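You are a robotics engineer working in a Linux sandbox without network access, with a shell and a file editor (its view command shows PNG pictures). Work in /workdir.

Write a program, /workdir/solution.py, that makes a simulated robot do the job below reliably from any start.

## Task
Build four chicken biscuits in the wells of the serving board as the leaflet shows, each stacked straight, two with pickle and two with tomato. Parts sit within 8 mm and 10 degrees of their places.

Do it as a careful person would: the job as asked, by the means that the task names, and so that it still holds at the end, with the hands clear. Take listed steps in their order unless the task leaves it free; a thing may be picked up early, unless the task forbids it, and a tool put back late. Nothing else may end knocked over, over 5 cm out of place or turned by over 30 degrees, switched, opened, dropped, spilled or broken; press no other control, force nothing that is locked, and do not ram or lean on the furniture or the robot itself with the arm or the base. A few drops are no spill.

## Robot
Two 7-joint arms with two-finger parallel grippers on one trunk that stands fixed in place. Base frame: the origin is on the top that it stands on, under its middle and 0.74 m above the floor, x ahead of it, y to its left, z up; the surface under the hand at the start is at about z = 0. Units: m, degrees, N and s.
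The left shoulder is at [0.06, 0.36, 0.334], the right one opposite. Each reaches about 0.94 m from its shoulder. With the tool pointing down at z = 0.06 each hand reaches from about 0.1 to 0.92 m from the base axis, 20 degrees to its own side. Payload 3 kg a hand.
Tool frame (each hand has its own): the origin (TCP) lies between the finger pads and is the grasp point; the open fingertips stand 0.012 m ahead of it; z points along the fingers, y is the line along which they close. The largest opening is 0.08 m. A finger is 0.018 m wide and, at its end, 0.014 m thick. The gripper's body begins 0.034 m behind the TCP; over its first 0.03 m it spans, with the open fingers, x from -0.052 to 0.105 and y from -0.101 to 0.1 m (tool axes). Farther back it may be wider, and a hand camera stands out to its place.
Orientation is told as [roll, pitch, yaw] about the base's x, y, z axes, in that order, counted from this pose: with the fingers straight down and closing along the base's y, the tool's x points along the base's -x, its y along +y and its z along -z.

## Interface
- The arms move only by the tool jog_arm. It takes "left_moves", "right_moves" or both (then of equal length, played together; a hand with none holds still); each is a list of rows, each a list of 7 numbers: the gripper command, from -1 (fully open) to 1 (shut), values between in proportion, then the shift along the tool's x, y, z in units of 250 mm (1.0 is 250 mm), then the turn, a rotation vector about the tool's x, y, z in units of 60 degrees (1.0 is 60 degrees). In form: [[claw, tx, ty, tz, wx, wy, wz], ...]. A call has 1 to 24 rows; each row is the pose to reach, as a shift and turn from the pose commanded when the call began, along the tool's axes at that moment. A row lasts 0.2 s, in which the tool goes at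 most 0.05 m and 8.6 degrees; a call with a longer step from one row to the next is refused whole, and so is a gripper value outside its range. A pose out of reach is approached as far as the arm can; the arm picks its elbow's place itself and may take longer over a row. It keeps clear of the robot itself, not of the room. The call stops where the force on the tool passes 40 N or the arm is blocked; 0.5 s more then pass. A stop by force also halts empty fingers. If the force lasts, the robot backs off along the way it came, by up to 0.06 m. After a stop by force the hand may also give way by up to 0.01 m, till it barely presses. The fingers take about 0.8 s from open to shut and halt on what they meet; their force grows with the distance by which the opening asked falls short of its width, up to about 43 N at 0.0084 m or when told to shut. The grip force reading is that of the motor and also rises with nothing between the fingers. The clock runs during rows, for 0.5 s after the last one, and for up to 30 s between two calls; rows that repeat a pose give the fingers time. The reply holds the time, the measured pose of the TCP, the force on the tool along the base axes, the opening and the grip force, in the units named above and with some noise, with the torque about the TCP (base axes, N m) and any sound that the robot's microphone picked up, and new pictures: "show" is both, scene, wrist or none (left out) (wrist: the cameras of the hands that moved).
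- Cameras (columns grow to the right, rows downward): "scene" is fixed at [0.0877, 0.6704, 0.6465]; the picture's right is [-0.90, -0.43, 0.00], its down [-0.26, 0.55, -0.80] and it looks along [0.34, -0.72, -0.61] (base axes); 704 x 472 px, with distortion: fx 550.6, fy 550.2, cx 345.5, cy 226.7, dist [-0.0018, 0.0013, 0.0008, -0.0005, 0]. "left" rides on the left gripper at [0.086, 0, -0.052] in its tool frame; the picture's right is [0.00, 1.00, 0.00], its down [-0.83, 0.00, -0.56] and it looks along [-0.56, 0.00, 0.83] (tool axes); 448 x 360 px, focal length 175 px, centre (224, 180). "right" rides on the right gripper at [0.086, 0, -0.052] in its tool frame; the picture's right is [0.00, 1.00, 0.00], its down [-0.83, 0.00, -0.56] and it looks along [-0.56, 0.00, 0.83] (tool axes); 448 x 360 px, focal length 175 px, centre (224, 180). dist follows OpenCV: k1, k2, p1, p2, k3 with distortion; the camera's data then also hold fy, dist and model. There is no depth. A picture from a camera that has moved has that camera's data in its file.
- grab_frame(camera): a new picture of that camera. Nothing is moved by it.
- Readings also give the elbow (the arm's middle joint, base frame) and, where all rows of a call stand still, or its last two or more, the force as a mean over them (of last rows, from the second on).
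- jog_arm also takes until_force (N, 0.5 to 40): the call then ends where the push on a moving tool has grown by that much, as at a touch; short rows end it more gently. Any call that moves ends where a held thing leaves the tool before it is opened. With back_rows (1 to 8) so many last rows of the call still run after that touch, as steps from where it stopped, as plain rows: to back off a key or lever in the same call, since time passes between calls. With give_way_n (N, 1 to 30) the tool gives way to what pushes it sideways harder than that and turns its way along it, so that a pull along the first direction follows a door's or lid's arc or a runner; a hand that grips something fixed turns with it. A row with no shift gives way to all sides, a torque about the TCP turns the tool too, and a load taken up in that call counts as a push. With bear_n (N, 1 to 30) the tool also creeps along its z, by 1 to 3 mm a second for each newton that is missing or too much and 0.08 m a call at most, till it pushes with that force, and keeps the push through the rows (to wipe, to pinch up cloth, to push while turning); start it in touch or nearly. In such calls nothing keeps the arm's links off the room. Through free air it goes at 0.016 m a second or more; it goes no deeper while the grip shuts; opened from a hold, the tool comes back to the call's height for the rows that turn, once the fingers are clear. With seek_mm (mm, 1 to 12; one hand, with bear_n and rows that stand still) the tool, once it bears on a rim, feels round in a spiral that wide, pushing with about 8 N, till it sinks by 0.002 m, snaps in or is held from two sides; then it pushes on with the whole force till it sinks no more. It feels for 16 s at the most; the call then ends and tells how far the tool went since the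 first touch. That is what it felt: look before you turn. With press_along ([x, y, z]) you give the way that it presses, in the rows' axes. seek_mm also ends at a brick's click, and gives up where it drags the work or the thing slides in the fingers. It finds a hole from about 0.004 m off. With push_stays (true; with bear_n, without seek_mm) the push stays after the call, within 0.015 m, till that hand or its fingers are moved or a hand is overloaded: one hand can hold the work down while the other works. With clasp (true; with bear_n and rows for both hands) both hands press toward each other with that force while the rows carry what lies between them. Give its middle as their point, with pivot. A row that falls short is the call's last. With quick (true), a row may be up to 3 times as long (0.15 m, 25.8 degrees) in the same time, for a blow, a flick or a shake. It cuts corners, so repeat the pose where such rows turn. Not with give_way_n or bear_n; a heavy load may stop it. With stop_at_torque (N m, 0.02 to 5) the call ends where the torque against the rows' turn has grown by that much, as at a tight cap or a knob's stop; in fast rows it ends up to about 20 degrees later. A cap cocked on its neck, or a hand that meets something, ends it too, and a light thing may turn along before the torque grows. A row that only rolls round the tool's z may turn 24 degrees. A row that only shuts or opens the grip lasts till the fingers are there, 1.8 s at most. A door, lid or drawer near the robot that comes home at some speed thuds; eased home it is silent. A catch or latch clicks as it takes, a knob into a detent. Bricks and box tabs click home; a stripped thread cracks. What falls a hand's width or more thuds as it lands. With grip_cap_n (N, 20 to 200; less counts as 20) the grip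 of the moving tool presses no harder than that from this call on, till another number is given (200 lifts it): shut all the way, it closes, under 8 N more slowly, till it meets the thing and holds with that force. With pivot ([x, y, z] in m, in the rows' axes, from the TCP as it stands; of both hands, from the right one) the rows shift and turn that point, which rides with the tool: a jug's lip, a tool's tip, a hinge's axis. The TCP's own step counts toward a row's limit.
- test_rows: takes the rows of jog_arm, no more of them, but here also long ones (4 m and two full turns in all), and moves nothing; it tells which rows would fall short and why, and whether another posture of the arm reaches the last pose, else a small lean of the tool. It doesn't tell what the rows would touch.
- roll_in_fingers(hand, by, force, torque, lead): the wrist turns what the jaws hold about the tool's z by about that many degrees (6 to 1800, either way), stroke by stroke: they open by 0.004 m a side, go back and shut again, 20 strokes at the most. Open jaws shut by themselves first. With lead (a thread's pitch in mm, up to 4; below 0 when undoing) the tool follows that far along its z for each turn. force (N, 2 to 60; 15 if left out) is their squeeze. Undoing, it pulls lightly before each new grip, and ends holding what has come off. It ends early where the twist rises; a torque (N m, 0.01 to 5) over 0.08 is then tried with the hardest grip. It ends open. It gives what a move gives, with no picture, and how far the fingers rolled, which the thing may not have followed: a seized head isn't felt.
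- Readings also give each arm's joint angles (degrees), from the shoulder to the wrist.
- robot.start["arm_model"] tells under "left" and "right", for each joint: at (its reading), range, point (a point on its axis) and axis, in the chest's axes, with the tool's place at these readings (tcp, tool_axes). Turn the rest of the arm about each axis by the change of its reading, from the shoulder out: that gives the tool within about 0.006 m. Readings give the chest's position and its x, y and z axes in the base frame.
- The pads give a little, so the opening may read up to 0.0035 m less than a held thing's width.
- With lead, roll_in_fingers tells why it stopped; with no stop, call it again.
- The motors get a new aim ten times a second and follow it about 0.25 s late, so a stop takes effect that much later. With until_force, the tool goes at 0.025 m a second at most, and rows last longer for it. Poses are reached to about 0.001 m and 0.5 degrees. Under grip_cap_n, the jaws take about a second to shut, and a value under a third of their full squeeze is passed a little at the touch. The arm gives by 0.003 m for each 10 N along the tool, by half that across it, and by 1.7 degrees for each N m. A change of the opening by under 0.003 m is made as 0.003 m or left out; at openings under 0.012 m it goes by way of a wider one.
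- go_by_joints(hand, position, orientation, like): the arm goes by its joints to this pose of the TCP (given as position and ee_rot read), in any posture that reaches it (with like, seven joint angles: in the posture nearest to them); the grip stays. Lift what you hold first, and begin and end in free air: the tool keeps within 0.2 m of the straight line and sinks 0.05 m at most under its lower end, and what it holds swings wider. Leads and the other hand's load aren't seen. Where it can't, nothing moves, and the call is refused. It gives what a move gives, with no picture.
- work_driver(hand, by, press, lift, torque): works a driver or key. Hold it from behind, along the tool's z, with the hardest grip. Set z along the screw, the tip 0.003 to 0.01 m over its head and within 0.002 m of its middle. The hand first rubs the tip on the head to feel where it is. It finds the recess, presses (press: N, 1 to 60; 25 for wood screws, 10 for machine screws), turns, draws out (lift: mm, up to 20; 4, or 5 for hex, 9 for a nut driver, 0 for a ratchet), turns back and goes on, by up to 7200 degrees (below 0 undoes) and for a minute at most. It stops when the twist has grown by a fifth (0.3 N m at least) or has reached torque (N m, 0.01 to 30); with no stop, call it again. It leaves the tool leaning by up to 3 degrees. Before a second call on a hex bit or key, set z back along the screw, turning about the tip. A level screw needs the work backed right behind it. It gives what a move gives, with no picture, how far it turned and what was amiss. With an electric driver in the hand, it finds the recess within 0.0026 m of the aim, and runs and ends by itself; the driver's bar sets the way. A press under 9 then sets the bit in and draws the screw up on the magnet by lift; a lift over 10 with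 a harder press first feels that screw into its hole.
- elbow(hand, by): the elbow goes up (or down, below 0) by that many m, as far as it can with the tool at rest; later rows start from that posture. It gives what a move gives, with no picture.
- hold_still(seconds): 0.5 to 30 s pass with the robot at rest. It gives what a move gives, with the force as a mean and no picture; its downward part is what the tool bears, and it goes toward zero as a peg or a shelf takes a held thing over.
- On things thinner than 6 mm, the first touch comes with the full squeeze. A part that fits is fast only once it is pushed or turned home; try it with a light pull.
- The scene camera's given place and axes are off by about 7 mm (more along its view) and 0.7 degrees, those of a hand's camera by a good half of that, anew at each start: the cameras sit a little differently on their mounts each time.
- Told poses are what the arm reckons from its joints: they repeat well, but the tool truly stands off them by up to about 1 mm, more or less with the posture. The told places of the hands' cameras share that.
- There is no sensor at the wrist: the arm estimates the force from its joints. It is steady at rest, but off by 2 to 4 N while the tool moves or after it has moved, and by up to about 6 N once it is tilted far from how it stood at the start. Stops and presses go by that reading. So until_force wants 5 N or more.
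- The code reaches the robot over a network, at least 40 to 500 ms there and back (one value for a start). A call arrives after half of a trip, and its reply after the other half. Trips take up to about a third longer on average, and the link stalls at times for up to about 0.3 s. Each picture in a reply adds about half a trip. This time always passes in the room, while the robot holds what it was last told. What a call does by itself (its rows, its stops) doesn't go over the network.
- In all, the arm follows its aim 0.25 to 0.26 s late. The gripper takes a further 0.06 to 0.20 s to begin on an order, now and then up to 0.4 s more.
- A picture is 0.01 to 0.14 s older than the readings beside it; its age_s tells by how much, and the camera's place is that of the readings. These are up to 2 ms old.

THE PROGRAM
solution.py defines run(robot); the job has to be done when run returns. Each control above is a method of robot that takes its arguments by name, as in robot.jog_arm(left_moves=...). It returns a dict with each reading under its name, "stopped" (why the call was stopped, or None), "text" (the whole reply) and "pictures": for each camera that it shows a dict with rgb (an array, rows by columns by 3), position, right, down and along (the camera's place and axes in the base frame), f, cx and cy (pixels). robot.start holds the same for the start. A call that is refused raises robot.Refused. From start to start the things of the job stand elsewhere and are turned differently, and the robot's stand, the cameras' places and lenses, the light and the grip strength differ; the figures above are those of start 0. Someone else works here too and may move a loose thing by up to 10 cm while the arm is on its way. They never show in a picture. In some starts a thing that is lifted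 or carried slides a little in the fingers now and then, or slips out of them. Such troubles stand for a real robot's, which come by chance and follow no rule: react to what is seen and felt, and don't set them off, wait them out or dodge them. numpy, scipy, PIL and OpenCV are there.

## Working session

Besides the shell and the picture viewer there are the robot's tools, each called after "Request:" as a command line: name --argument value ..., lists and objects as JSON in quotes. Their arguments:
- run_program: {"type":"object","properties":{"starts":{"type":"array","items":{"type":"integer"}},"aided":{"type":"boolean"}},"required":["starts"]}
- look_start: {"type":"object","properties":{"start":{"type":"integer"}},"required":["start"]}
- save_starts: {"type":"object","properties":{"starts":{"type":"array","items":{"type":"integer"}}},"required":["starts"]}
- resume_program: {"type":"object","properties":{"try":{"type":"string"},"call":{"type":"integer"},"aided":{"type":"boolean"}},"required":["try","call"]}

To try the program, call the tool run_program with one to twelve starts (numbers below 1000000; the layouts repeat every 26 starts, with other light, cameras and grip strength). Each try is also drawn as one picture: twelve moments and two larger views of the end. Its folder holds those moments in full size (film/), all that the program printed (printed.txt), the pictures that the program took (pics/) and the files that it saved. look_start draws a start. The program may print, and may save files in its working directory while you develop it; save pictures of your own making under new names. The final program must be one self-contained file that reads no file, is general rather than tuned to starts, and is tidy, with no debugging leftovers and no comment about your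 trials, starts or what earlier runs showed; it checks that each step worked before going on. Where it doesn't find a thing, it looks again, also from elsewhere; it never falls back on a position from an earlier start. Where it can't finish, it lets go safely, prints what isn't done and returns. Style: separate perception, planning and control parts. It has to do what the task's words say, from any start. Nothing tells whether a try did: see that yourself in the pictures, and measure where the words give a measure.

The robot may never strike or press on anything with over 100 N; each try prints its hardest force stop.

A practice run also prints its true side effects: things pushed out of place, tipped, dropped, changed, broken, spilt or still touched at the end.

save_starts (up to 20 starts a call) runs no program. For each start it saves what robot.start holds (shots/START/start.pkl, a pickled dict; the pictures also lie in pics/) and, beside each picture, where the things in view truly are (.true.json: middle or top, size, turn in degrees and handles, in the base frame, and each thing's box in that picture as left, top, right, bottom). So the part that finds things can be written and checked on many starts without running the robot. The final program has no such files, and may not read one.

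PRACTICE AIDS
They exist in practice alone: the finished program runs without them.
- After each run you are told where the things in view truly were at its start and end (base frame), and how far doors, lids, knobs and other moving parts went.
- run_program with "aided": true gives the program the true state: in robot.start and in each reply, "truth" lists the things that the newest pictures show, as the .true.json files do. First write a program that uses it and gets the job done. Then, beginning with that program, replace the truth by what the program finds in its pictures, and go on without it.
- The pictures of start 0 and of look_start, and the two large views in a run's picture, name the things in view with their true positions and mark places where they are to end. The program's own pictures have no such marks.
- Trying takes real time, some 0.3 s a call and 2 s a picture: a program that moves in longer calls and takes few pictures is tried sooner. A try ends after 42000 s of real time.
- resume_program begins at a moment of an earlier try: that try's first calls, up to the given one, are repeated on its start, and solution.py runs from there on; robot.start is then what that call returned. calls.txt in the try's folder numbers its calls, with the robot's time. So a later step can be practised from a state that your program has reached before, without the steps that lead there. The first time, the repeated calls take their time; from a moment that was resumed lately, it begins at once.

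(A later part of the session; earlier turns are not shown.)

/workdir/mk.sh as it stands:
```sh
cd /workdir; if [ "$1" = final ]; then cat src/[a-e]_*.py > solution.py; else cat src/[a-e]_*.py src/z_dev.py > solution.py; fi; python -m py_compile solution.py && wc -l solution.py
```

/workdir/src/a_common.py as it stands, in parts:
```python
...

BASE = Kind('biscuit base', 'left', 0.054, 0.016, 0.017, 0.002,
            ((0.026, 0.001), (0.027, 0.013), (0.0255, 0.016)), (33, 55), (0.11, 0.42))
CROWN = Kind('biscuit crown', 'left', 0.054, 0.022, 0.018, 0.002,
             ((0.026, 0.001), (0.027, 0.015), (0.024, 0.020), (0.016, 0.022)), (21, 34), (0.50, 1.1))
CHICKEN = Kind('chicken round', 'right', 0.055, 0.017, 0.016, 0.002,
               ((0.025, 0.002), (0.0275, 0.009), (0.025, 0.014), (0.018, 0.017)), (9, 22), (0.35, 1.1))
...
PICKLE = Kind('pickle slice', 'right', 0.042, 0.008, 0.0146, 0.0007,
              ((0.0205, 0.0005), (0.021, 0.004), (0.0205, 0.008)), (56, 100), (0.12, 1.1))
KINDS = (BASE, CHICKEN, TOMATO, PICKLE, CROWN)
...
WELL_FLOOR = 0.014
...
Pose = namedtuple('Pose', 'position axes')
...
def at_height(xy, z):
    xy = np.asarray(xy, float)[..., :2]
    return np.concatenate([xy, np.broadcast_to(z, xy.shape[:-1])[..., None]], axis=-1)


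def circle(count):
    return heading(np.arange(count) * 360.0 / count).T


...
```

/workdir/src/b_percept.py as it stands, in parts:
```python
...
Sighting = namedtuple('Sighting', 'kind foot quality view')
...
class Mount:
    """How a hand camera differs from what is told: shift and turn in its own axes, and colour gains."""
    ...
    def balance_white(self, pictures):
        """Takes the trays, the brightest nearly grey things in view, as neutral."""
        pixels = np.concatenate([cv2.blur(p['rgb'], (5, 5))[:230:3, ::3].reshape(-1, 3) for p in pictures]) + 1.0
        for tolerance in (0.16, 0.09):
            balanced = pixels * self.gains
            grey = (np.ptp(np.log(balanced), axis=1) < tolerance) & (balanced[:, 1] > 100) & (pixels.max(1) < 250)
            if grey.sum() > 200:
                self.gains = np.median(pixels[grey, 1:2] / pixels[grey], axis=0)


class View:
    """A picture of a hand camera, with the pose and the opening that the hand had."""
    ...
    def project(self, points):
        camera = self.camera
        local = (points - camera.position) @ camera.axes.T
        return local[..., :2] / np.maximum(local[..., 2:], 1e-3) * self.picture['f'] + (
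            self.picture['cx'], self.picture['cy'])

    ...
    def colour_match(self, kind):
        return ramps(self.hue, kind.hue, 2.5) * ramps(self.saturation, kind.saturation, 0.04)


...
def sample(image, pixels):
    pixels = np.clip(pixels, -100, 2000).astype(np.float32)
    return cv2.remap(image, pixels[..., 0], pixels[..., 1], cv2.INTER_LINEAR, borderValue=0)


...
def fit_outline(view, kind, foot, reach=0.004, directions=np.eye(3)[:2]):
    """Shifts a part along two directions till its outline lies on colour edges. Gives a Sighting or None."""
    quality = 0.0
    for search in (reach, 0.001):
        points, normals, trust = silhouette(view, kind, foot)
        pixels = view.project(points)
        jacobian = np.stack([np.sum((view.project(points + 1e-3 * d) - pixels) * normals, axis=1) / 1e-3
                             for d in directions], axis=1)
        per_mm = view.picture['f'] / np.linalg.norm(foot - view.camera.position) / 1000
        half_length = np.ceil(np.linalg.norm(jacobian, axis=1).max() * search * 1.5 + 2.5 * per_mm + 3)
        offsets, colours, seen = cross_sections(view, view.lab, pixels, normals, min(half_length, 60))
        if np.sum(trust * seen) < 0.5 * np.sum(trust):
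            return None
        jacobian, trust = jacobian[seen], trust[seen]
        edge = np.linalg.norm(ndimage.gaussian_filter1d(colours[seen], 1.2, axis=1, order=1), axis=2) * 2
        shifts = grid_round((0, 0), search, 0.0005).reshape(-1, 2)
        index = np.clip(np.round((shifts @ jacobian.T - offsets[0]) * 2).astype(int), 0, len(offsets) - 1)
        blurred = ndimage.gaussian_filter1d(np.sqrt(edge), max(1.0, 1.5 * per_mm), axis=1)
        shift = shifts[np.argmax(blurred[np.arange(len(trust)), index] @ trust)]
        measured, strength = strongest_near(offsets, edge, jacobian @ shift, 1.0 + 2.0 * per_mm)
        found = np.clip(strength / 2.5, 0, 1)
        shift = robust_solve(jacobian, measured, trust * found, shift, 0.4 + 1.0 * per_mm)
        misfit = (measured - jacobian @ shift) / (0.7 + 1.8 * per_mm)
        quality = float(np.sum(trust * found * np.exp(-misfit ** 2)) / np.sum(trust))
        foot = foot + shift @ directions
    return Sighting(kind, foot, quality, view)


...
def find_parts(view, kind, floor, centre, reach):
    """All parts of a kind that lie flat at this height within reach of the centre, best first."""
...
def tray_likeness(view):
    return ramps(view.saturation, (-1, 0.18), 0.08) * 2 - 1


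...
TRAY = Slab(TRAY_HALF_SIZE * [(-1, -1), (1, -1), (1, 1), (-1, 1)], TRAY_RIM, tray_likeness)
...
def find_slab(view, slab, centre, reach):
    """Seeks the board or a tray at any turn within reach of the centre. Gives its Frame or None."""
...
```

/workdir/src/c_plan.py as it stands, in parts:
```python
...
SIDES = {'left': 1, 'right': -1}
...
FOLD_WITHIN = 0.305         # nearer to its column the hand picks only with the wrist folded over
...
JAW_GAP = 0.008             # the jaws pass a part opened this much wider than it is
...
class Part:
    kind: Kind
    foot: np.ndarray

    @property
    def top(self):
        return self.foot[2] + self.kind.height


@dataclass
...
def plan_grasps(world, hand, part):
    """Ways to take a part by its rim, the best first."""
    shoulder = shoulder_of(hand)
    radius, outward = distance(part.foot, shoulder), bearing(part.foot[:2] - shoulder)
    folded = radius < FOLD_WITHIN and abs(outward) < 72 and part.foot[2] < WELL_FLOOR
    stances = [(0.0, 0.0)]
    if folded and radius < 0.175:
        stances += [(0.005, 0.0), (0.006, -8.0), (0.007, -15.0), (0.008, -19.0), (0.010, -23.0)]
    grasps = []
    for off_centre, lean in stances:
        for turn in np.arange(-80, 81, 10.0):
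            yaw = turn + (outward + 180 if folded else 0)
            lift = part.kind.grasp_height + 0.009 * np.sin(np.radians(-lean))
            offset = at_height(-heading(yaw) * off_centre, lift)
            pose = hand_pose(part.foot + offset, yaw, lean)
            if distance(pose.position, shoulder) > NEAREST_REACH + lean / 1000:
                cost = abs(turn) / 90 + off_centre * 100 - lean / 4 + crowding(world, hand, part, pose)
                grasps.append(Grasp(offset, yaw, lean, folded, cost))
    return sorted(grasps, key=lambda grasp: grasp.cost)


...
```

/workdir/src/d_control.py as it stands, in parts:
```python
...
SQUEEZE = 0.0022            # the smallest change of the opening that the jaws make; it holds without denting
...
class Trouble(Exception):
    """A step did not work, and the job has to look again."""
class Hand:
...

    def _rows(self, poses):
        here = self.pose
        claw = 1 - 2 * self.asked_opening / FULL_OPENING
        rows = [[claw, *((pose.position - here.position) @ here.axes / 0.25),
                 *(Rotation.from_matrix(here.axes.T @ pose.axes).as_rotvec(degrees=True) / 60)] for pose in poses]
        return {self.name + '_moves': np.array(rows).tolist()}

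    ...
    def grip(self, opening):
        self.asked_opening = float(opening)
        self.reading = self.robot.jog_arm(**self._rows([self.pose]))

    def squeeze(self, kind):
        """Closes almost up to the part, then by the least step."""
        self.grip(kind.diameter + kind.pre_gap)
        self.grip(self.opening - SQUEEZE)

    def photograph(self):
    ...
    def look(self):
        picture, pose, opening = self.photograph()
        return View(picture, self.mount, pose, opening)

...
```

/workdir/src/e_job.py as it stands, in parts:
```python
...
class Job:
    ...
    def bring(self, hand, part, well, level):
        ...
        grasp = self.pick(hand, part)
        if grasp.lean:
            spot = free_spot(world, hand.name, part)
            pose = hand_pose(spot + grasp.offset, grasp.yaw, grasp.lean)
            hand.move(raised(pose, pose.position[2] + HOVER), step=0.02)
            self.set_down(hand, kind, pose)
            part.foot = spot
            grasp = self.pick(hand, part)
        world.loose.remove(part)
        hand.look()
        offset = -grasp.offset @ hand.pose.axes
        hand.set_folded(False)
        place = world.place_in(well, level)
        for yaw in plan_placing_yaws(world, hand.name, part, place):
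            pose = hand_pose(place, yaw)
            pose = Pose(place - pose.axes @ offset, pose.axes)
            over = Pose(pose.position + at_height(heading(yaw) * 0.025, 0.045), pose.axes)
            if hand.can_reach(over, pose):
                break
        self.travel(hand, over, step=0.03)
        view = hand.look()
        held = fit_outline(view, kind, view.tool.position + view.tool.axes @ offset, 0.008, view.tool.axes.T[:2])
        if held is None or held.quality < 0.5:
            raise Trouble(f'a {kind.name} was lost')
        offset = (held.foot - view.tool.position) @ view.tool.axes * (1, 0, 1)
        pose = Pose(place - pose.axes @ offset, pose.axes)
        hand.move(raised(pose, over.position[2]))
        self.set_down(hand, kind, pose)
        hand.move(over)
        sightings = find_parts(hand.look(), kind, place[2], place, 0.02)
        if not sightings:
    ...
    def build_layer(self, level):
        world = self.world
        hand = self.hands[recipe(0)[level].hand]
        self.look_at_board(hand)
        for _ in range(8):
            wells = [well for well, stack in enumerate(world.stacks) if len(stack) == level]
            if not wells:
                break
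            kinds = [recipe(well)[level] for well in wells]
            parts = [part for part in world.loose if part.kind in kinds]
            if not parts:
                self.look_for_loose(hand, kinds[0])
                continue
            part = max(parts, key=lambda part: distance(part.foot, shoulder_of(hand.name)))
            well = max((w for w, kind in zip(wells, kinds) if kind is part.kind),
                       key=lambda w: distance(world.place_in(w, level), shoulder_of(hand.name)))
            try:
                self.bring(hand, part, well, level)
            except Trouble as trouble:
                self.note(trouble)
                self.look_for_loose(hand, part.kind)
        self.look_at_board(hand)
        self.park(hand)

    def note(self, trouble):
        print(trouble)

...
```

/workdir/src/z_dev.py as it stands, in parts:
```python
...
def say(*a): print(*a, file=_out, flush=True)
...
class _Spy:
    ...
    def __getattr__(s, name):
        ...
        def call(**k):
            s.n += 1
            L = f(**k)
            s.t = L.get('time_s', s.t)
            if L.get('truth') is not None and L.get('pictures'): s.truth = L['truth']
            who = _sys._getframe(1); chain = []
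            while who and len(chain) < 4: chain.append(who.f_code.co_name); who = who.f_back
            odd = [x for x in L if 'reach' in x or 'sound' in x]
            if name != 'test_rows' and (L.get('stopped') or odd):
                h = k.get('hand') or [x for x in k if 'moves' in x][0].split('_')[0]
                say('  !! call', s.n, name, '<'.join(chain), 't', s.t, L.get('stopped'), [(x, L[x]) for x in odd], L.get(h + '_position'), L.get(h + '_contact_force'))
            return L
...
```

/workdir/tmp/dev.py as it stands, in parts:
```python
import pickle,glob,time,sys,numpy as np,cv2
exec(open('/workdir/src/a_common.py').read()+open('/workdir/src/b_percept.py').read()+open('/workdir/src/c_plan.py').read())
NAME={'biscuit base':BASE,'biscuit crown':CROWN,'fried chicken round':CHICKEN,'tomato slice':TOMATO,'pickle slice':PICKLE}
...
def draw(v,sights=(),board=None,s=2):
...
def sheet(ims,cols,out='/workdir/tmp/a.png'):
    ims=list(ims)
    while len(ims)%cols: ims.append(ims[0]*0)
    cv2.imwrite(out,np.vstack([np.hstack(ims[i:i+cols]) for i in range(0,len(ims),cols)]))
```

```bash
cd /workdir; tail -8 runs/019_start6/out.txt | cut -c1-250; tail -22 runs/019_start12/out.txt | cut -c1-250; sed -n 9,50p runs/019_start0/out.txt | cut -c1-220; grep -c TROUBLE runs/019_start0/out.txt; grep TROUBLE runs/019_start0/out.txt | cut -d' ' -f3- | sort | uniq -c
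```

```text
                                                          ~~~~~~~~^^^^^^^^^^^^^^^^^^^^^^^^^
  File "solution.py", line 564, in crowding
    finger_gap = world.clearance(fingers, part)
  File "solution.py", line 480, in clearance
    gaps += [abs(outline_gap(tray.to_own(point), TRAY.outline) + TRAY_RIM_WIDTH / 2) - TRAY_RIM_WIDTH / 2
                             ^^^^^^^^^^^
AttributeError: 'NoneType' object has no attribute 'to_own'

  File "solution.py", line 969, in run
    try: _run(_Spy(robot))
         ~~~~^^^^^^^^^^^^^
  File "solution.py", line 916, in run
    Job(robot).do()
    ~~~~~~~~~~~~~^^
  File "solution.py", line 912, in do
    self.build_layer(level)
    ~~~~~~~~~~~~~~~~^^^^^^^
  File "solution.py", line 894, in build_layer
    self.bring(hand, part, well, level)
    ~~~~~~~~~~^^^^^^^^^^^^^^^^^^^^^^^^^
  File "solution.py", line 842, in bring
    grasp = self.pick(hand, part)
  File "solution.py", line 811, in pick
    self.travel(hand, hand_pose(part.foot + grasp.offset + UP * HOVER, grasp.yaw, grasp.lean))
    ~~~~~~~~~~~^^^^^^^^^^^^^^^^^^^^^^^^^^^^^^^^^^^^^^^^^^^^^^^^^^^^^^^^^^^^^^^^^^^^^^^^^^^^^^^
  File "solution.py", line 793, in travel
    goals += [raised(here, height)] * hand.folded + [raised(goal, height)]
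             ~~~~~~~~~~~~~~~~~~~~~~~^~~~~~~~~~~~~
TypeError: can't multiply sequence by non-int of type 'numpy.bool'

    21 look_at_board:760 t 38 l [0.3409, 0.02, 0.1897] w 0.08 F 0.1 
  grasp biscuit base [0.4118, 0.1414, 0.004] r 0.414 off 0 yaw 20 lean 0 fold 0 cost 1.00
    24 pick:812 t 41 l [0.4117, 0.1419, 0.0576] w 0.062 F 0.1 uit base [0.411, 0.142, 0.012] rel [0.9, 0.3, 45.6] tilt 0 size [0.054, 0.054, 0.016]
    27 pick:822 t 44 l [0.4106, 0.1422, 0.0214] w 0.062 F 0.0 uit base [0.411, 0.142, 0.012] rel [-0.3, -0.3, 9.4] tilt 0 size [0.054, 0.054, 0.016]
    30 pick:824 t 47 l [0.4105, 0.1423, 0.0213] w 0.0533 F 1.1 uit base [0.411, 0.142, 0.012] rel [-0.4, -0.4, 9.3] tilt 0 size [0.054, 0.054, 0.016]
    32 bring:851 t 49 l [0.4108, 0.1417, 0.0573] w 0.0533 F 1.4 uit base [0.411, 0.142, 0.048] rel [-0.3, 0.2, 9.3] tilt 0 size [0.054, 0.054, 0.016]
    35 bring:862 t 53 l [0.3688, -0.098, 0.0746] w 0.0533 F 1.3 uit base [0.369, -0.098, 0.065] rel [-0.1, -0.1, 9.6] tilt 1 size [0.054, 0.054, 0.016]
    39 set_down:836 t 57 l [0.3416, -0.0982, 0.032] w 0.0533 F 1.0 uit base [0.342, -0.098, 0.023] rel [-0.4, 0.2, 9.0] tilt 1 size [0.054, 0.054, 0.016]
    43 bring:871 t 62 l [0.3679, -0.0977, 0.0762] w 0.0623 F 0.1 uit base [0.342, -0.098, 0.022] rel [25.7, -0.3, 54.3] tilt 0 size [0.054, 0.054, 0.016]
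  grasp biscuit base [0.3408, 0.1485, 0.004] r 0.352 off 0 yaw 30 lean 0 fold 0 cost 0.38
    46 pick:812 t 65 l [0.3396, 0.1486, 0.057] w 0.0623 F 0.0 uit base [0.341, 0.148, 0.012] rel [-0.9, -1.2, 45.0] tilt 0 size [0.054, 0.054, 0.016]
    49 pick:822 t 68 l [0.3412, 0.1486, 0.0215] w 0.0623 F 0.0 uit base [0.341, 0.148, 0.012] rel [0.5, -0.4, 9.5] tilt 0 size [0.054, 0.054, 0.016]
    52 pick:824 t 71 l [0.3412, 0.1486, 0.0215] w 0.0533 F 0.0 uit base [0.341, 0.148, 0.012] rel [0.5, -0.4, 9.5] tilt 0 size [0.054, 0.054, 0.016]
    54 bring:851 t 73 l [0.341, 0.1489, 0.0564] w 0.0533 F 0.1 uit base [0.341, 0.149, 0.012] rel [-0.1, 0.1, 44.4] tilt 0 size [0.054, 0.054, 0.016]
    57 bring:862 t 77 l [0.2682, -0.1121, 0.0758] w 0.0533 F 0.0 uit base [0.342, -0.098, 0.022] rel [-73.5, 13.9, 54.2] tilt 0 size [0.054, 0.054, 0.016]
    61 set_down:836 t 81 l [0.2486, -0.1122, 0.0316] w 0.0533 F 0.1 uit base [0.342, -0.098, 0.022] rel [-93.4, 14.0, 9.7] tilt 0 size [0.054, 0.054, 0.016]
    65 bring:871 t 85 l [0.2683, -0.1116, 0.0763] w 0.0623 F 0.1 uit base [0.342, -0.098, 0.022] rel [-73.9, 14.0, 53.9] tilt 0 size [0.054, 0.054, 0.016]
TROUBLE 65 a biscuit base is not on its stack
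    68 look_for_loose:775 t 90 l [0.3409, 0.2592, 0.1912] w 0.08 F 0.1 uit base [0.341, 0.149, 0.012] rel [-89.2, -110.2, 155.4] tilt 0 size [0.054, 0.054, 0.016]
    70 look_for_loose:775 t 93 l [0.3601, 0.1401, 0.21] w 0.08 F 0.1 uit base [0.341, 0.149, 0.012] rel [-83.1, 8.7, 180.7] tilt 0 size [0.054, 0.054, 0.016]
    72 look_for_loose:775 t 95 l [0.3399, 0.0201, 0.1894] w 0.08 F 0.1 uit base [0.342, -0.098, 0.022] rel [-85.9, -117.8, 143.9] tilt 0 size [0.054, 0.054, 0.016]
  grasp biscuit base [0.3404, 0.1485, 0.004] r 0.351 off 0 yaw 30 lean 0 fold 0 cost 0.39
    75 pick:812 t 99 l [0.3406, 0.1491, 0.0575] w 0.062 F 0.0 uit base [0.341, 0.149, 0.012] rel [-0.1, -0.4, 45.5] tilt 0 size [0.054, 0.054, 0.016]
    78 pick:822 t 102 l [0.3407, 0.1492, 0.0205] w 0.062 F 0.0 uit base [0.341, 0.149, 0.012] rel [-0.2, -0.3, 8.5] tilt 0 size [0.054, 0.054, 0.016]
    81 pick:824 t 104 l [0.3407, 0.1491, 0.0206] w 0.053 F 0.0 uit base [0.341, 0.149, 0.012] rel [-0.3, -0.2, 8.6] tilt 0 size [0.054, 0.054, 0.016]
    83 bring:851 t 106 l [0.3407, 0.1489, 0.0575] w 0.053 F 0.1 uit base [0.341, 0.149, 0.012] rel [-0.1, -0.1, 45.5] tilt 0 size [0.054, 0.054, 0.016]
    86 bring:862 t 110 l [0.2698, -0.1124, 0.076] w 0.053 F 0.0 uit base [0.342, -0.098, 0.022] rel [-72.5, 14.1, 53.6] tilt 0 size [0.054, 0.054, 0.016]
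    90 set_down:836 t 115 l [0.248, -0.1116, 0.0321] w 0.053 F 0.0 uit base [0.342, -0.098, 0.022] rel [-94.0, 14.0, 9.9] tilt 0 size [0.054, 0.054, 0.016]
    94 bring:871 t 119 l [0.2683, -0.1119, 0.0762] w 0.062 F 0.1 uit base [0.342, -0.098, 0.022] rel [-74.0, 13.4, 54.0] tilt 0 size [0.054, 0.054, 0.016]
TROUBLE 94 a biscuit base is not on its stack
    97 look_for_loose:775 t 124 l [0.3398, 0.26, 0.1893] w 0.08 F 0.0 uit base [0.341, 0.149, 0.012] rel [-88.7, -109.9, 154.3] tilt 0 size [0.054, 0.054, 0.016]
    99 look_for_loose:775 t 126 l [0.3595, 0.1394, 0.209] w 0.08 F 0.1 uit base [0.341, 0.149, 0.012] rel [-83.4, 8.6, 179.5] tilt 0 size [0.054, 0.054, 0.016]
    101 look_for_loose:775 t 129 l [0.3401, 0.0203, 0.19] w 0.08 F 0.0 uit base [0.342, -0.098, 0.022] rel [-85.6, -117.8, 145.0] tilt 0 size [0.054, 0.054, 0.016]
  grasp biscuit base [0.3405, 0.1485, 0.004] r 0.351 off 0 yaw 30 lean 0 fold 0 cost 0.39
    104 pick:812 t 132 l [0.341, 0.1493, 0.0573] w 0.062 F 0.0 uit base [0.341, 0.149, 0.012] rel [0.1, -0.3, 45.3] tilt 0 size [0.054, 0.054, 0.016]
    107 pick:822 t 136 l [0.3415, 0.1484, 0.0216] w 0.062 F 0.2 uit base [0.341, 0.149, 0.012] rel [0.1, 0.8, 9.6] tilt 0 size [0.054, 0.054, 0.016]
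    110 pick:824 t 138 l [0.3416, 0.1485, 0.0216] w 0.053 F 0.0 uit base [0.341, 0.148, 0.012] rel [0.8, -0.1, 9.6] tilt 0 size [0.054, 0.054, 0.016]
    112 bring:851 t 140 l [0.3406, 0.1498, 0.0565] w 0.053 F 0.0 uit base [0.341, 0.15, 0.012] rel [-0.4, 0.0, 44.5] tilt 0 size [0.054, 0.054, 0.016]
    115 bring:862 t 144 l [0.2682, -0.1128, 0.0757] w 0.053 F 0.0 uit base [0.342, -0.098, 0.022] rel [-73.7, 15.1, 53.8] tilt 0 size [0.054, 0.054, 0.016]
    119 set_down:836 t 149 l [0.2475, -0.1118, 0.0321] w 0.053 F 0.1 uit base [0.342, -0.098, 0.022] rel [-94.6, 13.1, 10.1] tilt 0 size [0.054, 0.054, 0.016]
    123 bring:871 t 153 l [0.2687, -0.1119, 0.0764] w 0.062 F 0.1 uit base [0.342, -0.098, 0.022] rel [-73.3, 13.9, 54.4] tilt 0 size [0.054, 0.054, 0.016]
TROUBLE 123 a biscuit base is not on its stack
7
      7 a biscuit base is not on its stack
```

```bash
cd /workdir; grep -A9 -E "grasp (chicken|pickle|tomato|biscuit crown)" runs/019_start0/out.txt | cut -c1-170 | head -40; grep '!!' runs/019_start*/out.txt | cut -c1-250 | head; tail -5 runs/019_start0/out.txt | cut -c1-200;  grep -E "pick:824" runs/019_start12/out.txt; grep -E "ask" runs/005_start0/printed.txt | head -42 | cut -c1-60 | paste - - 
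```

```text
  grasp chicken round [0.4406, -0.2451, 0.004] r 0.398 off 0 yaw 0 lean 0 fold 0 cost 1.02
    254 pick:812 t 312 r [0.4405, -0.2453, 0.0554] w 0.0629 F 0.1 en round [0.442, -0.245, 0.013] rel [-1.6, 0.2, 42.4] tilt 0 size [0.055, 0.055, 0.017]
    257 pick:822 t 315 r [0.4414, -0.2448, 0.0201] w 0.0629 F 0.1 en round [0.442, -0.245, 0.013] rel [-0.6, -0.2, 7.1] tilt 0 size [0.055, 0.055, 0.017]
    260 pick:824 t 318 r [0.4414, -0.2449, 0.0201] w 0.0542 F 0.8 en round [0.442, -0.245, 0.013] rel [-0.6, -0.1, 7.1] tilt 0 size [0.055, 0.055, 0.017]
    262 bring:851 t 320 r [0.4415, -0.2449, 0.056] w 0.0542 F 1.1 en round [0.442, -0.245, 0.048] rel [-0.5, -0.1, 8.0] tilt 0 size [0.055, 0.055, 0.017]
    265 bring:862 t 323 r [0.367, -0.0979, 0.0915] w 0.0542 F 1.6 en round [0.367, -0.098, 0.084] rel [-0.0, -0.1, 7.5] tilt 1 size [0.055, 0.055, 0.017]
    269 set_down:836 t 327 r [0.3407, -0.0978, 0.0466] w 0.0542 F 1.3 en round [0.34, -0.097, 0.039] rel [0.7, 0.8, 7.6] tilt 0 size [0.055, 0.055, 0.017]
    273 bring:871 t 332 r [0.3677, -0.0979, 0.0912] w 0.0632 F 0.0 en round [0.34, -0.097, 0.039] rel [27.7, 1.1, 52.2] tilt 0 size [0.055, 0.055, 0.017]
    275 look_at_board:760 t 334 r [0.3404, -0.0201, 0.1904] w 0.0632 F 0.1 
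    278 look_at_board:760 t 341 r [0.341, -0.0204, 0.188] w 0.0632 F 0.0 
  grasp pickle slice [0.4426, -0.3443, 0.004] r 0.383 off 0 yaw 0 lean 0 fold 0 cost 4.81
    281 pick:812 t 345 r [0.444, -0.3433, 0.0544] w 0.0502 F 0.0 le slice [0.444, -0.345, 0.008] rel [0.0, -2.0, 46.4] tilt 0 size [0.042, 0.042, 0.008]
    284 pick:822 t 348 r [0.4431, -0.3443, 0.0184] w 0.0502 F 0.1 le slice [0.444, -0.345, 0.008] rel [-0.9, -0.6, 10.4] tilt 0 size [0.042, 0.042, 0.008]
    287 pick:824 t 351 r [0.4429, -0.3443, 0.0183] w 0.0394 F 0.9 le slice [0.444, -0.345, 0.008] rel [-1.1, -0.6, 10.3] tilt 0 size [0.042, 0.042, 0.008]
    289 bring:851 t 353 r [0.4428, -0.3444, 0.0548] w 0.0394 F 0.7 le slice [0.444, -0.345, 0.044] rel [-1.3, -0.6, 10.8] tilt 0 size [0.042, 0.042, 0.008]
    292 bring:862 t 357 r [0.3675, -0.0976, 0.1065] w 0.0394 F 0.0 le slice [0.369, -0.097, 0.096] rel [-1.4, 0.6, 10.5] tilt 1 size [0.042, 0.042, 0.008]
    296 set_down:836 t 361 r [0.3412, -0.0985, 0.0623] w 0.0394 F 0.1 le slice [0.342, -0.098, 0.052] rel [-0.8, 0.5, 10.3] tilt 0 size [0.042, 0.042, 0.008]
    300 bring:871 t 365 r [0.3676, -0.0982, 0.1062] w 0.0505 F 0.0 le slice [0.342, -0.098, 0.051] rel [25.7, 0.3, 55.2] tilt 0 size [0.042, 0.042, 0.008]
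    302 look_at_board:760 t 368 r [0.3397, -0.0201, 0.1917] w 0.0505 F 0.0 
    305 look_at_board:760 t 374 l [0.3412, 0.0193, 0.1912] w 0.08 F 0.0 
  grasp biscuit crown [0.4186, 0.2419, 0.004] r 0.378 off 0 yaw 20 lean 0 fold 0 cost 1.27
    308 pick:812 t 378 l [0.4185, 0.2424, 0.0572] w 0.062 F 0.1 it crown [0.35, 0.248, 0.015] rel [62.3, 28.9, 42.3] tilt 0 size [0.054, 0.054, 0.022]
    311 pick:822 t 381 l [0.4192, 0.2412, 0.0219] w 0.062 F 0.0 it crown [0.35, 0.248, 0.015] rel [62.6, 30.2, 7.0] tilt 0 size [0.054, 0.054, 0.022]
    314 pick:824 t 384 l [0.4192, 0.2412, 0.022] w 0.0533 F 1.7 it crown [0.35, 0.248, 0.015] rel [62.6, 30.2, 7.1] tilt 0 size [0.054, 0.054, 0.022]
    316 bring:851 t 386 l [0.4191, 0.2407, 0.0576] w 0.0533 F 2.0 it crown [0.35, 0.248, 0.015] rel [62.3, 30.7, 42.7] tilt 0 size [0.054, 0.054, 0.022]
    319 bring:862 t 390 l [0.366, -0.0984, 0.1161] w 0.0533 F 1.7 it crown [0.35, 0.248, 0.015] rel [17.7, 345.8, 102.8] tilt 0 size [0.054, 0.054, 0.022]
    323 set_down:836 t 395 l [0.3442, -0.0981, 0.0737] w 0.0533 F 1.7 it crown [0.35, 0.248, 0.015] rel [-4.9, 346.3, 57.5] tilt 0 size [0.054, 0.054, 0.022]
    327 bring:871 t 399 l [0.3682, -0.0983, 0.1179] w 0.0623 F 0.0 it crown [0.35, 0.248, 0.015] rel [17.3, 346.3, 103.1] tilt 0 size [0.054, 0.054, 0.022]
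    329 look_at_board:760 t 402 l [0.3393, 0.0195, 0.1902] w 0.0623 F 0.0 
    316 bring:851 t 386 l [0.4191, 0.2407, 0.0576] w 0.0533 F 2.0 it crown [0.35, 0.248, 0.015] rel [62.3, 30.7, 42.7] tilt 0 size [0.054, 0.054, 0.022]
    319 bring:862 t 390 l [0.366, -0.0984, 0.1161] w 0.0533 F 1.7 it crown [0.35, 0.248, 0.015] rel [17.7, 345.8, 102.8] tilt 0 size [0.054, 0.054, 0.022]
    323 set_down:836 t 395 l [0.3442, -0.0981, 0.0737] w 0.0533 F 1.7 it crown [0.35, 0.248, 0.015] rel [-4.9, 346.3, 57.5] tilt 0 size [0.054, 0.054, 0.022]
    327 bring:871 t 399 l [0.3682, -0.0983, 0.1179] w 0.0623 F 0.0 it crown [0.35, 0.248, 0.015] rel [17.3, 346.3, 103.1] tilt 0 size [0.054, 0.054, 0.022]
    329 look_at_board:760 t 402 l [0.3393, 0.0195, 0.1902] w 0.0623 F 0.0 
    30 pick:824 t 43 l [0.3822, 0.2688, 0.0209] w 0.0532 F 1.0 uit base [0.383, 0.269, 0.012] rel [-0.9, -0.1, 8.9] tilt 0 size [0.054, 0.054, 0.016]
  ask 0.0570 w 0.057 F 0.1 [-1.2, 0.5, 0.4] 10.2 None None	  ask 0.0600 w 0.0601 F 0.1 [-1.1, 0.5, 0.3] 11.4 None None
  ask 0.0560 w 0.0561 F 0.1 [-1.2, 0.5, 0.4] 12.9 None None	  ask 0.0600 w 0.0601 F 0.0 [-1.1, 0.5, 0.4] 14.3 None None
  ask 0.0550 w 0.0549 F 0.1 [-1.1, 0.5, 0.4] 16.0 None None	  ask 0.0600 w 0.0601 F 0.1 [-1.1, 0.5, 0.3] 17.3 None None
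  ask 0.0540 w 0.0539 F 0.2 [-1.1, 0.5, 0.4] 19.1 None None	  ask 0.0600 w 0.0601 F 0.1 [-1.1, 0.6, 0.4] 20.4 None None
  ask 0.0530 w 0.0533 F 1.4 [-1.0, 0.5, 0.4] 22.2 None None	  ask 0.0600 w 0.0601 F 0.1 [-1.2, 0.5, 0.3] 23.5 None None
  ask 0.0520 w 0.053 F 3.6 [-1.2, 0.6, 0.4] 25.3 None None	  ask 0.0600 w 0.0601 F 0.0 [-1.2, 0.6, 0.4] 26.6 None None
  ask 0.0510 w 0.0527 F 8.2 [-1.1, 0.6, 0.4] 28.4 None None	  ask 0.0660 w 0.0657 F 0.1 [-1.7, 0.2, 1.3] 33.3 None None
  ask 0.0570 w 0.0567 F 0.0 [-1.6, -0.6, 0.7] 39.6 None None	  ask 0.0600 w 0.0598 F 0.1 [-1.6, -0.7, 0.7] 40.8 None None
  ask 0.0560 w 0.0558 F 0.1 [-1.6, -0.6, 0.7] 42.3 None None	  ask 0.0600 w 0.0598 F 0.0 [-1.6, -0.7, 0.7] 43.7 None None
  ask 0.0550 w 0.0546 F 0.1 [-1.6, -0.6, 0.7] 45.4 None None	  ask 0.0600 w 0.0598 F 0.1 [-1.6, -0.7, 0.7] 46.8 None None
  ask 0.0540 w 0.0536 F 0.1 [-1.6, -0.7, 0.7] 48.5 None None	  ask 0.0600 w 0.0598 F 0.1 [-1.6, -0.7, 0.7] 49.9 None None
  ask 0.0530 w 0.0533 F 2.3 [-1.6, -0.7, 0.7] 51.6 None None	  ask 0.0600 w 0.0605 F 0.1 [-1.6, -0.7, 0.7] 53.0 None None
  ask 0.0520 w 0.0533 F 3.4 [-1.5, -0.8, 0.8] 54.7 None None	  ask 0.0600 w 0.0601 F 0.1 [-1.6, -0.7, 0.7] 56.0 None None
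  ask 0.0510 w 0.053 F 8.0 [-1.5, -0.7, 0.7] 57.8 None None	  ask 0.0600 w 0.0598 F 0.0 [-1.5, -0.7, 0.7] 59.1 None None
  ask 0.0500 w 0.0527 F 11.9 [-1.6, -0.7, 0.7] 60.9 None Non	  ask 0.0600 w 0.0598 F 0.0 [-1.6, -0.7, 0.7] 62.2 None None
  ask 0.0490 w 0.0527 F 16.4 [-1.6, -0.8, 0.7] 64.4 None Non	  ask 0.0600 w 0.0595 F 0.1 [-1.6, -0.7, 0.7] 65.9 None None
  ask 0.0480 w 0.0524 F 20.8 [-1.7, -0.7, 0.8] 67.7 None Non	  ask 0.0660 w 0.0667 F 0.0 [-0.9, -0.2, 1.4] 72.8 None None
  ask 0.0570 w 0.057 F 0.1 [0.2, 1.5, 1.2] 79.3 None None	  ask 0.0610 w 0.0611 F 0.0 [0.2, 1.1, 1.5] 80.5 None None
  ask 0.0560 w 0.0561 F 0.1 [0.2, 1.5, 1.1] 82.2 None None	  ask 0.0610 w 0.0611 F 0.0 [0.1, 1.3, 1.4] 83.5 None None
  ask 0.0550 w 0.0549 F 0.1 [0.4, 1.4, 1.5] 85.3 None None	  ask 0.0610 w 0.0611 F 0.1 [0.1, 1.4, 1.4] 86.7 None None
  ask 0.0540 w 0.0542 F 1.4 [0.0, 1.5, 1.3] 88.6 None None	  ask 0.0610 w 0.0614 F 0.0 [0.2, 1.3, 1.3] 89.9 None None
```

```bash
cd /workdir; cat >> tmp/dev.py <<'EOF'
KN={k.name:k for k in KINDS}
def load(run):
    R=pickle.load(open(f'/workdir/runs/{run}/rec.pkl','rb'))
    for r in R: r['pic']['rgb']=cv2.imdecode(r['pic']['rgb'],1)
    return R
def view(r,mount=None): return View(r['pic'],Mount(*(mount or r['mount'])),Pose(r['pos'],r['axes']),r['opening'])
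def label(im,s): cv2.putText(im,s,(4,im.shape[0]-8),0,0.5,(0,255,0),1); return im
def face_fill(v,k,foot):
    P=foot+at_height(np.concatenate([circle(12)*k.diameter*f for f in (0.12,0.25,0.37)]),k.height); px=v.project(P); ok=sample(v.clear,px[None])[0]>0.99
    return float(sample(v.colour_match(k),px[None])[0][ok].mean())
EOF
cat > tmp/t7.py <<'EOF'
exec(open('/workdir/tmp/dev.py').read())
R=load('019_start0'); ims=[]
for r in R:
    if r['n'] in (32,35,54,57,262,265,273,289,292,300,319,327):
        v=view(r); k=KN[r['kind']]
        if r['tag'].endswith('871'): S=find_parts(v,k,0.014+{BASE:0,CHICKEN:0.016,PICKLE:0.033,CROWN:0.041}[k],np.array([0.342,-0.098]),0.02)
        else: S=[fit_outline(v,k,r['pos']+r['axes']@(0,0,k.grasp_height),0.008,r['axes'].T[:2])]
        S=[s for s in S if s]
        ims.append(label(draw(v,S,None,1),'%d %s %s'%(r['n'],[((s.foot-r['pos'])@r['axes']*1000).round(1).tolist() for s in S],['%.2f'%face_fill(v,k,s.foot) for s in S])))
R=load('019_start6')
for i in (0,4):
    r=R[i]; m=[x for x in R if x['hand']==r['hand']][-1]['mount']; v=view(r,m); v2=draw(v,[],None,1); ims.append(v2); ims.append(cv2.cvtColor(((tray_likeness(v)+1)*127).astype(np.uint8),cv2.COLOR_GRAY2BGR))
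    print(r['hand'],m,find_slab(v,TRAY,np.array([0.3,0.25*SIDES[r['hand']]]),0.15))
sheet(ims,4)
EOF
python tmp/t7.py
```

```text
right (array([0., 0., 0.]), array([0., 0., 0.]), array([1., 1., 1.])) None
left (array([-0.00476044, -0.00071851,  0.00614369]), array([-0.00366403, -0.00331131,  0.00027561]), array([0.98222222, 1.        , 1.05527638])) Frame(x=np.float64(0.3053722357954378), y=np.float64(0.2875880431518612), yaw=np.float64(178.96471883025512))
```

View /workdir/tmp/a.png

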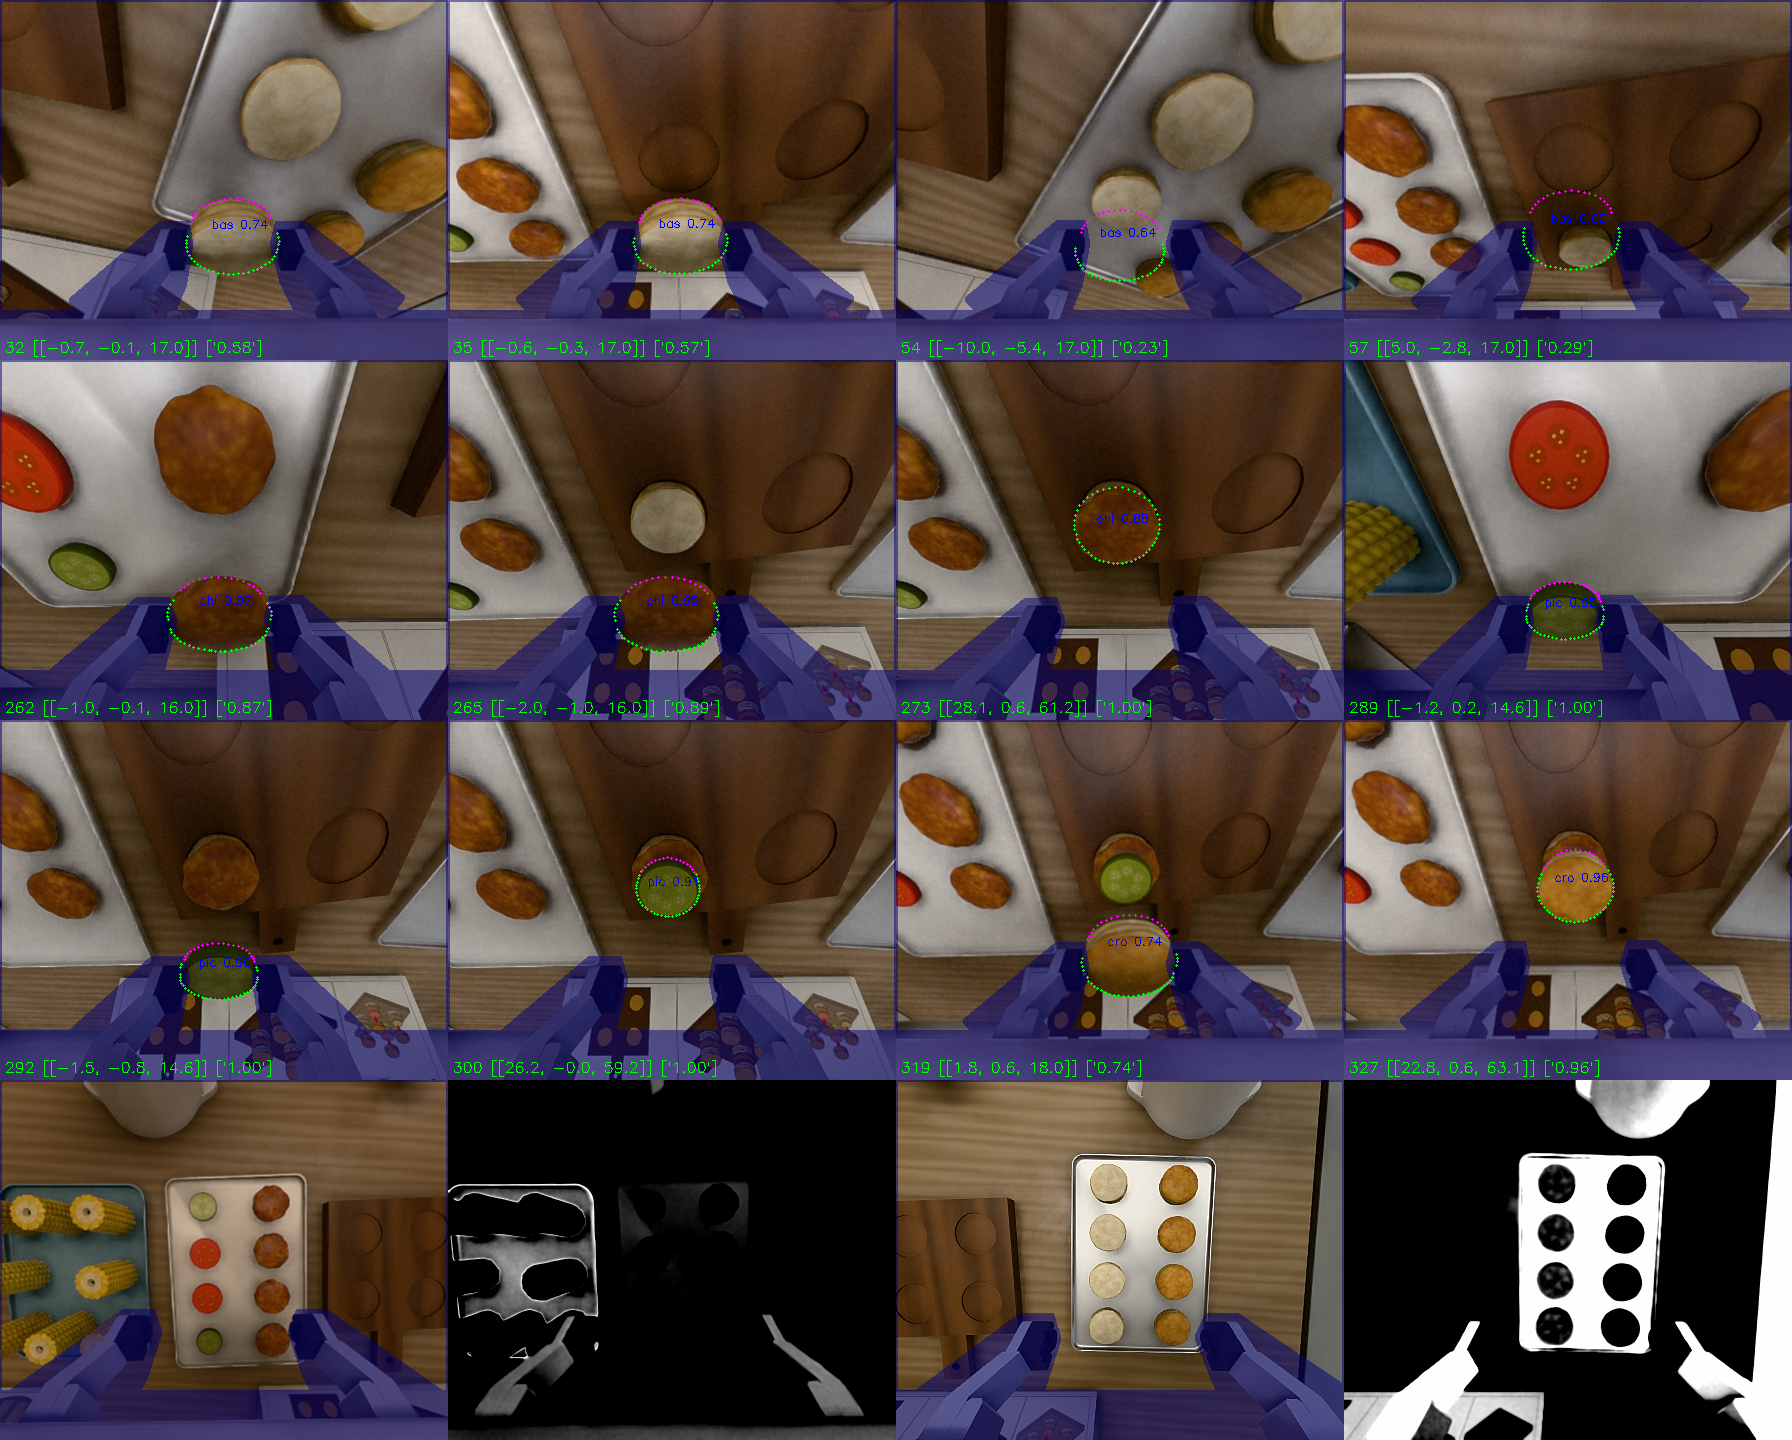

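```bash
cd /workdir; python - <<'EOF'
def sub(p,*pairs):
    s=open(p).read()
    for a,b in pairs:
        assert a in s,(p,a)
        s=s.replace(a,b)
    open(p,'w').write(s)
sub('src/b_percept.py',("""        for tolerance in (0.16, 0.09):
            balanced = pixels * self.gains
            grey = (np.ptp(np.log(balanced), axis=1) < tolerance) & (balanced[:, 1] > 100) & (pixels.max(1) < 250)
            if grey.sum() > 200:
                self.gains = np.median(pixels[grey, 1:2] / pixels[grey], axis=0)
""","""        pixels = pixels[pixels.max(axis=1) < 250]
        grey = pixels[:, 2] >= np.percentile(pixels[:, 2], 88)
        for _ in range(3):
            self.gains = np.median(pixels[grey, 1:2] / pixels[grey], axis=0)
            tint = np.ptp(np.log(pixels * self.gains), axis=1)
            grey = (tint < 0.09) & (pixels[:, 1] > np.median(pixels[:, 1]))
"""),
("""        quality = float(np.sum(trust * found * np.exp(-misfit ** 2)) / np.sum(trust))
        foot = foot + shift @ directions
    return Sighting(kind, foot, quality, view)
""","""        inner, outer = (colours[seen][np.arange(len(trust)), np.searchsorted(offsets[1:], measured + gap)]
                        for gap in (-1.5 - 1.5 * per_mm, 1.5 + 1.5 * per_mm))
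        contrast = np.clip(np.linalg.norm(inner - outer, axis=1) / 9.0, 0, 1)
        quality = float(np.sum(trust * (found > 0) * contrast * np.exp(-misfit ** 2)) / np.sum(trust))
        foot = foot + shift @ directions
    return Sighting(kind, foot, quality, view)


def face_match(view, kind, foot):
    \"\"\"The share of a part's top face that has the colour of its kind.\"\"\"
    spots = np.stack([circle(12) * kind.diameter * share for share in (0.12, 0.25, 0.37)])
    pixels = view.project(foot + at_height(spots, kind.height))
    seen = sample(view.clear, pixels) > 0.99
    return float(np.sum(sample(view.colour_match(kind), pixels) * seen) / max(seen.sum(), 18))
"""))
sub('src/a_common.py',("0.017, 0.002,\n            ((0.026, 0.001), (0.027, 0.013)","0.017, 0.0014,\n            ((0.026, 0.001), (0.027, 0.013)"),("0.018, 0.002,","0.018, 0.0014,"),("0.016, 0.002,","0.016, 0.0014,"))
sub('src/c_plan.py',("folded = radius < FOLD_WITHIN and abs(outward) < 72 and part.foot[2] < WELL_FLOOR","folded = bool(radius < FOLD_WITHIN and abs(outward) < 72 and part.foot[2] < WELL_FLOOR)"))
sub('src/d_control.py',('''        self.grip(kind.diameter + kind.pre_gap)
        self.grip(self.opening - SQUEEZE)
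''','''        for closer in (0.0, 0.0007, 0.0014, 0.0021):
            self.grip(kind.diameter + kind.pre_gap - closer)
            self.grip(self.opening - SQUEEZE)
            if kind.height < 0.01 or self.grip_force > 1.7:
                return
            self.grip(kind.diameter + JAW_GAP)
        raise Trouble(f'the jaws did not meet a {kind.name}')
'''),('''    def _rows(''','''    @property
    def grip_force(self):
        return self.reading[self.name + '_gripper_force']

    def _rows('''))
sub('src/e_job.py',("if held is None or held.quality < 0.5:","if held is None or held.quality < 0.45 or (hand.grip_force < 0.6 and (face_match(view, kind, held.foot) < 0.8 or held.quality < 0.7)):"),
("        world.loose.remove(part)\n","        world.loose.remove(part)\n"),
("""            except Trouble as trouble:
                self.note(trouble)
""","""            except Trouble as trouble:
                self.note(trouble)
                hand.look()
"""))
sub('src/z_dev.py',("            odd = [x","""            if name == 'jog_arm' and 'squeeze' in chain: say('      sq', [L[h + '_grip_width'] for h in SIDES if h + '_moves' in k], [L[h + '_gripper_force'] for h in SIDES if h + '_moves' in k])
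            odd = [x"""))
EOF
sh mk.sh; cat > tmp/t8.py <<'EOF'
exec(open('/workdir/tmp/dev.py').read())
R=load('019_start0')
for r in R:
    if r['n'] in (32,35,54,57,83,86,262,265,273,289,292,300,319,327):
        v=view(r); k=KN[r['kind']]
        if r['tag'].endswith('871'): S=find_parts(v,k,0.014+{BASE:0,CHICKEN:0.016,PICKLE:0.033,CROWN:0.041}[k],np.array([0.342,-0.098]),0.02)
        else: S=[fit_outline(v,k,r['pos']+r['axes']@(0,0,k.grasp_height),0.008,r['axes'].T[:2])]
        print(r['n'],[('%.2f'%s.quality,'%.2f'%face_match(v,k,s.foot)) for s in S],end='; ')
print()
for run in ('019_start0','019_start6','019_start12'):
    R=load(run)
    for i in (0,4):
        m=Mount(); m.balance_white([r['pic'] for r in R[i:i+3]]); print(run,m.gains.round(3),find_slab(view(R[i],(m.shift,m.turn,m.gains)),TRAY,np.array([0.3,0.25*SIDES[R[i]['hand']]]),0.15))
EOF
python tmp/t8.py
```

```text
995 solution.py
32 [('0.70', '0.58')]; 35 [('0.73', '0.57')]; 54 [('0.55', '0.23')]; 57 [('0.55', '0.29')]; 83 [('0.47', '0.28')]; 86 [('0.58', '0.30')]; 262 [('0.88', '0.87')]; 265 [('0.84', '0.89')]; 273 [('0.88', '1.00')]; 289 [('0.95', '1.00')]; 292 [('0.96', '1.00')]; 300 [('0.91', '1.00')]; 319 [('0.73', '0.74')]; 327 [('0.96', '0.96')]; 
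019_start0 [0.976 1.    1.027] Frame(x=np.float64(0.3379612368704829), y=np.float64(-0.29721037658290933), yaw=np.float64(1.037545786925848))
019_start0 [0.991 1.    0.979] Frame(x=np.float64(0.3094605618923719), y=np.float64(0.20365773845042645), yaw=np.float64(173.59220702277048))
019_start6 [0.877 1.    1.183] Frame(x=np.float64(0.3324472488654801), y=np.float64(-0.23890753254977815), yaw=np.float64(2.328618466925512))
019_start6 [0.982 1.    1.054] Frame(x=np.float64(0.30406125610340917), y=np.float64(0.28926722625828627), yaw=np.float64(178.90983707739338))
019_start12 [0.977 1.    1.057] Frame(x=np.float64(0.2662763227694245), y=np.float64(-0.1771575030744719), yaw=np.float64(0.5557645636454908))
019_start12 [1.006 1.    1.034] Frame(x=np.float64(0.28152155677498525), y=np.float64(0.33084536491215794), yaw=np.float64(173.1477536540974))
```

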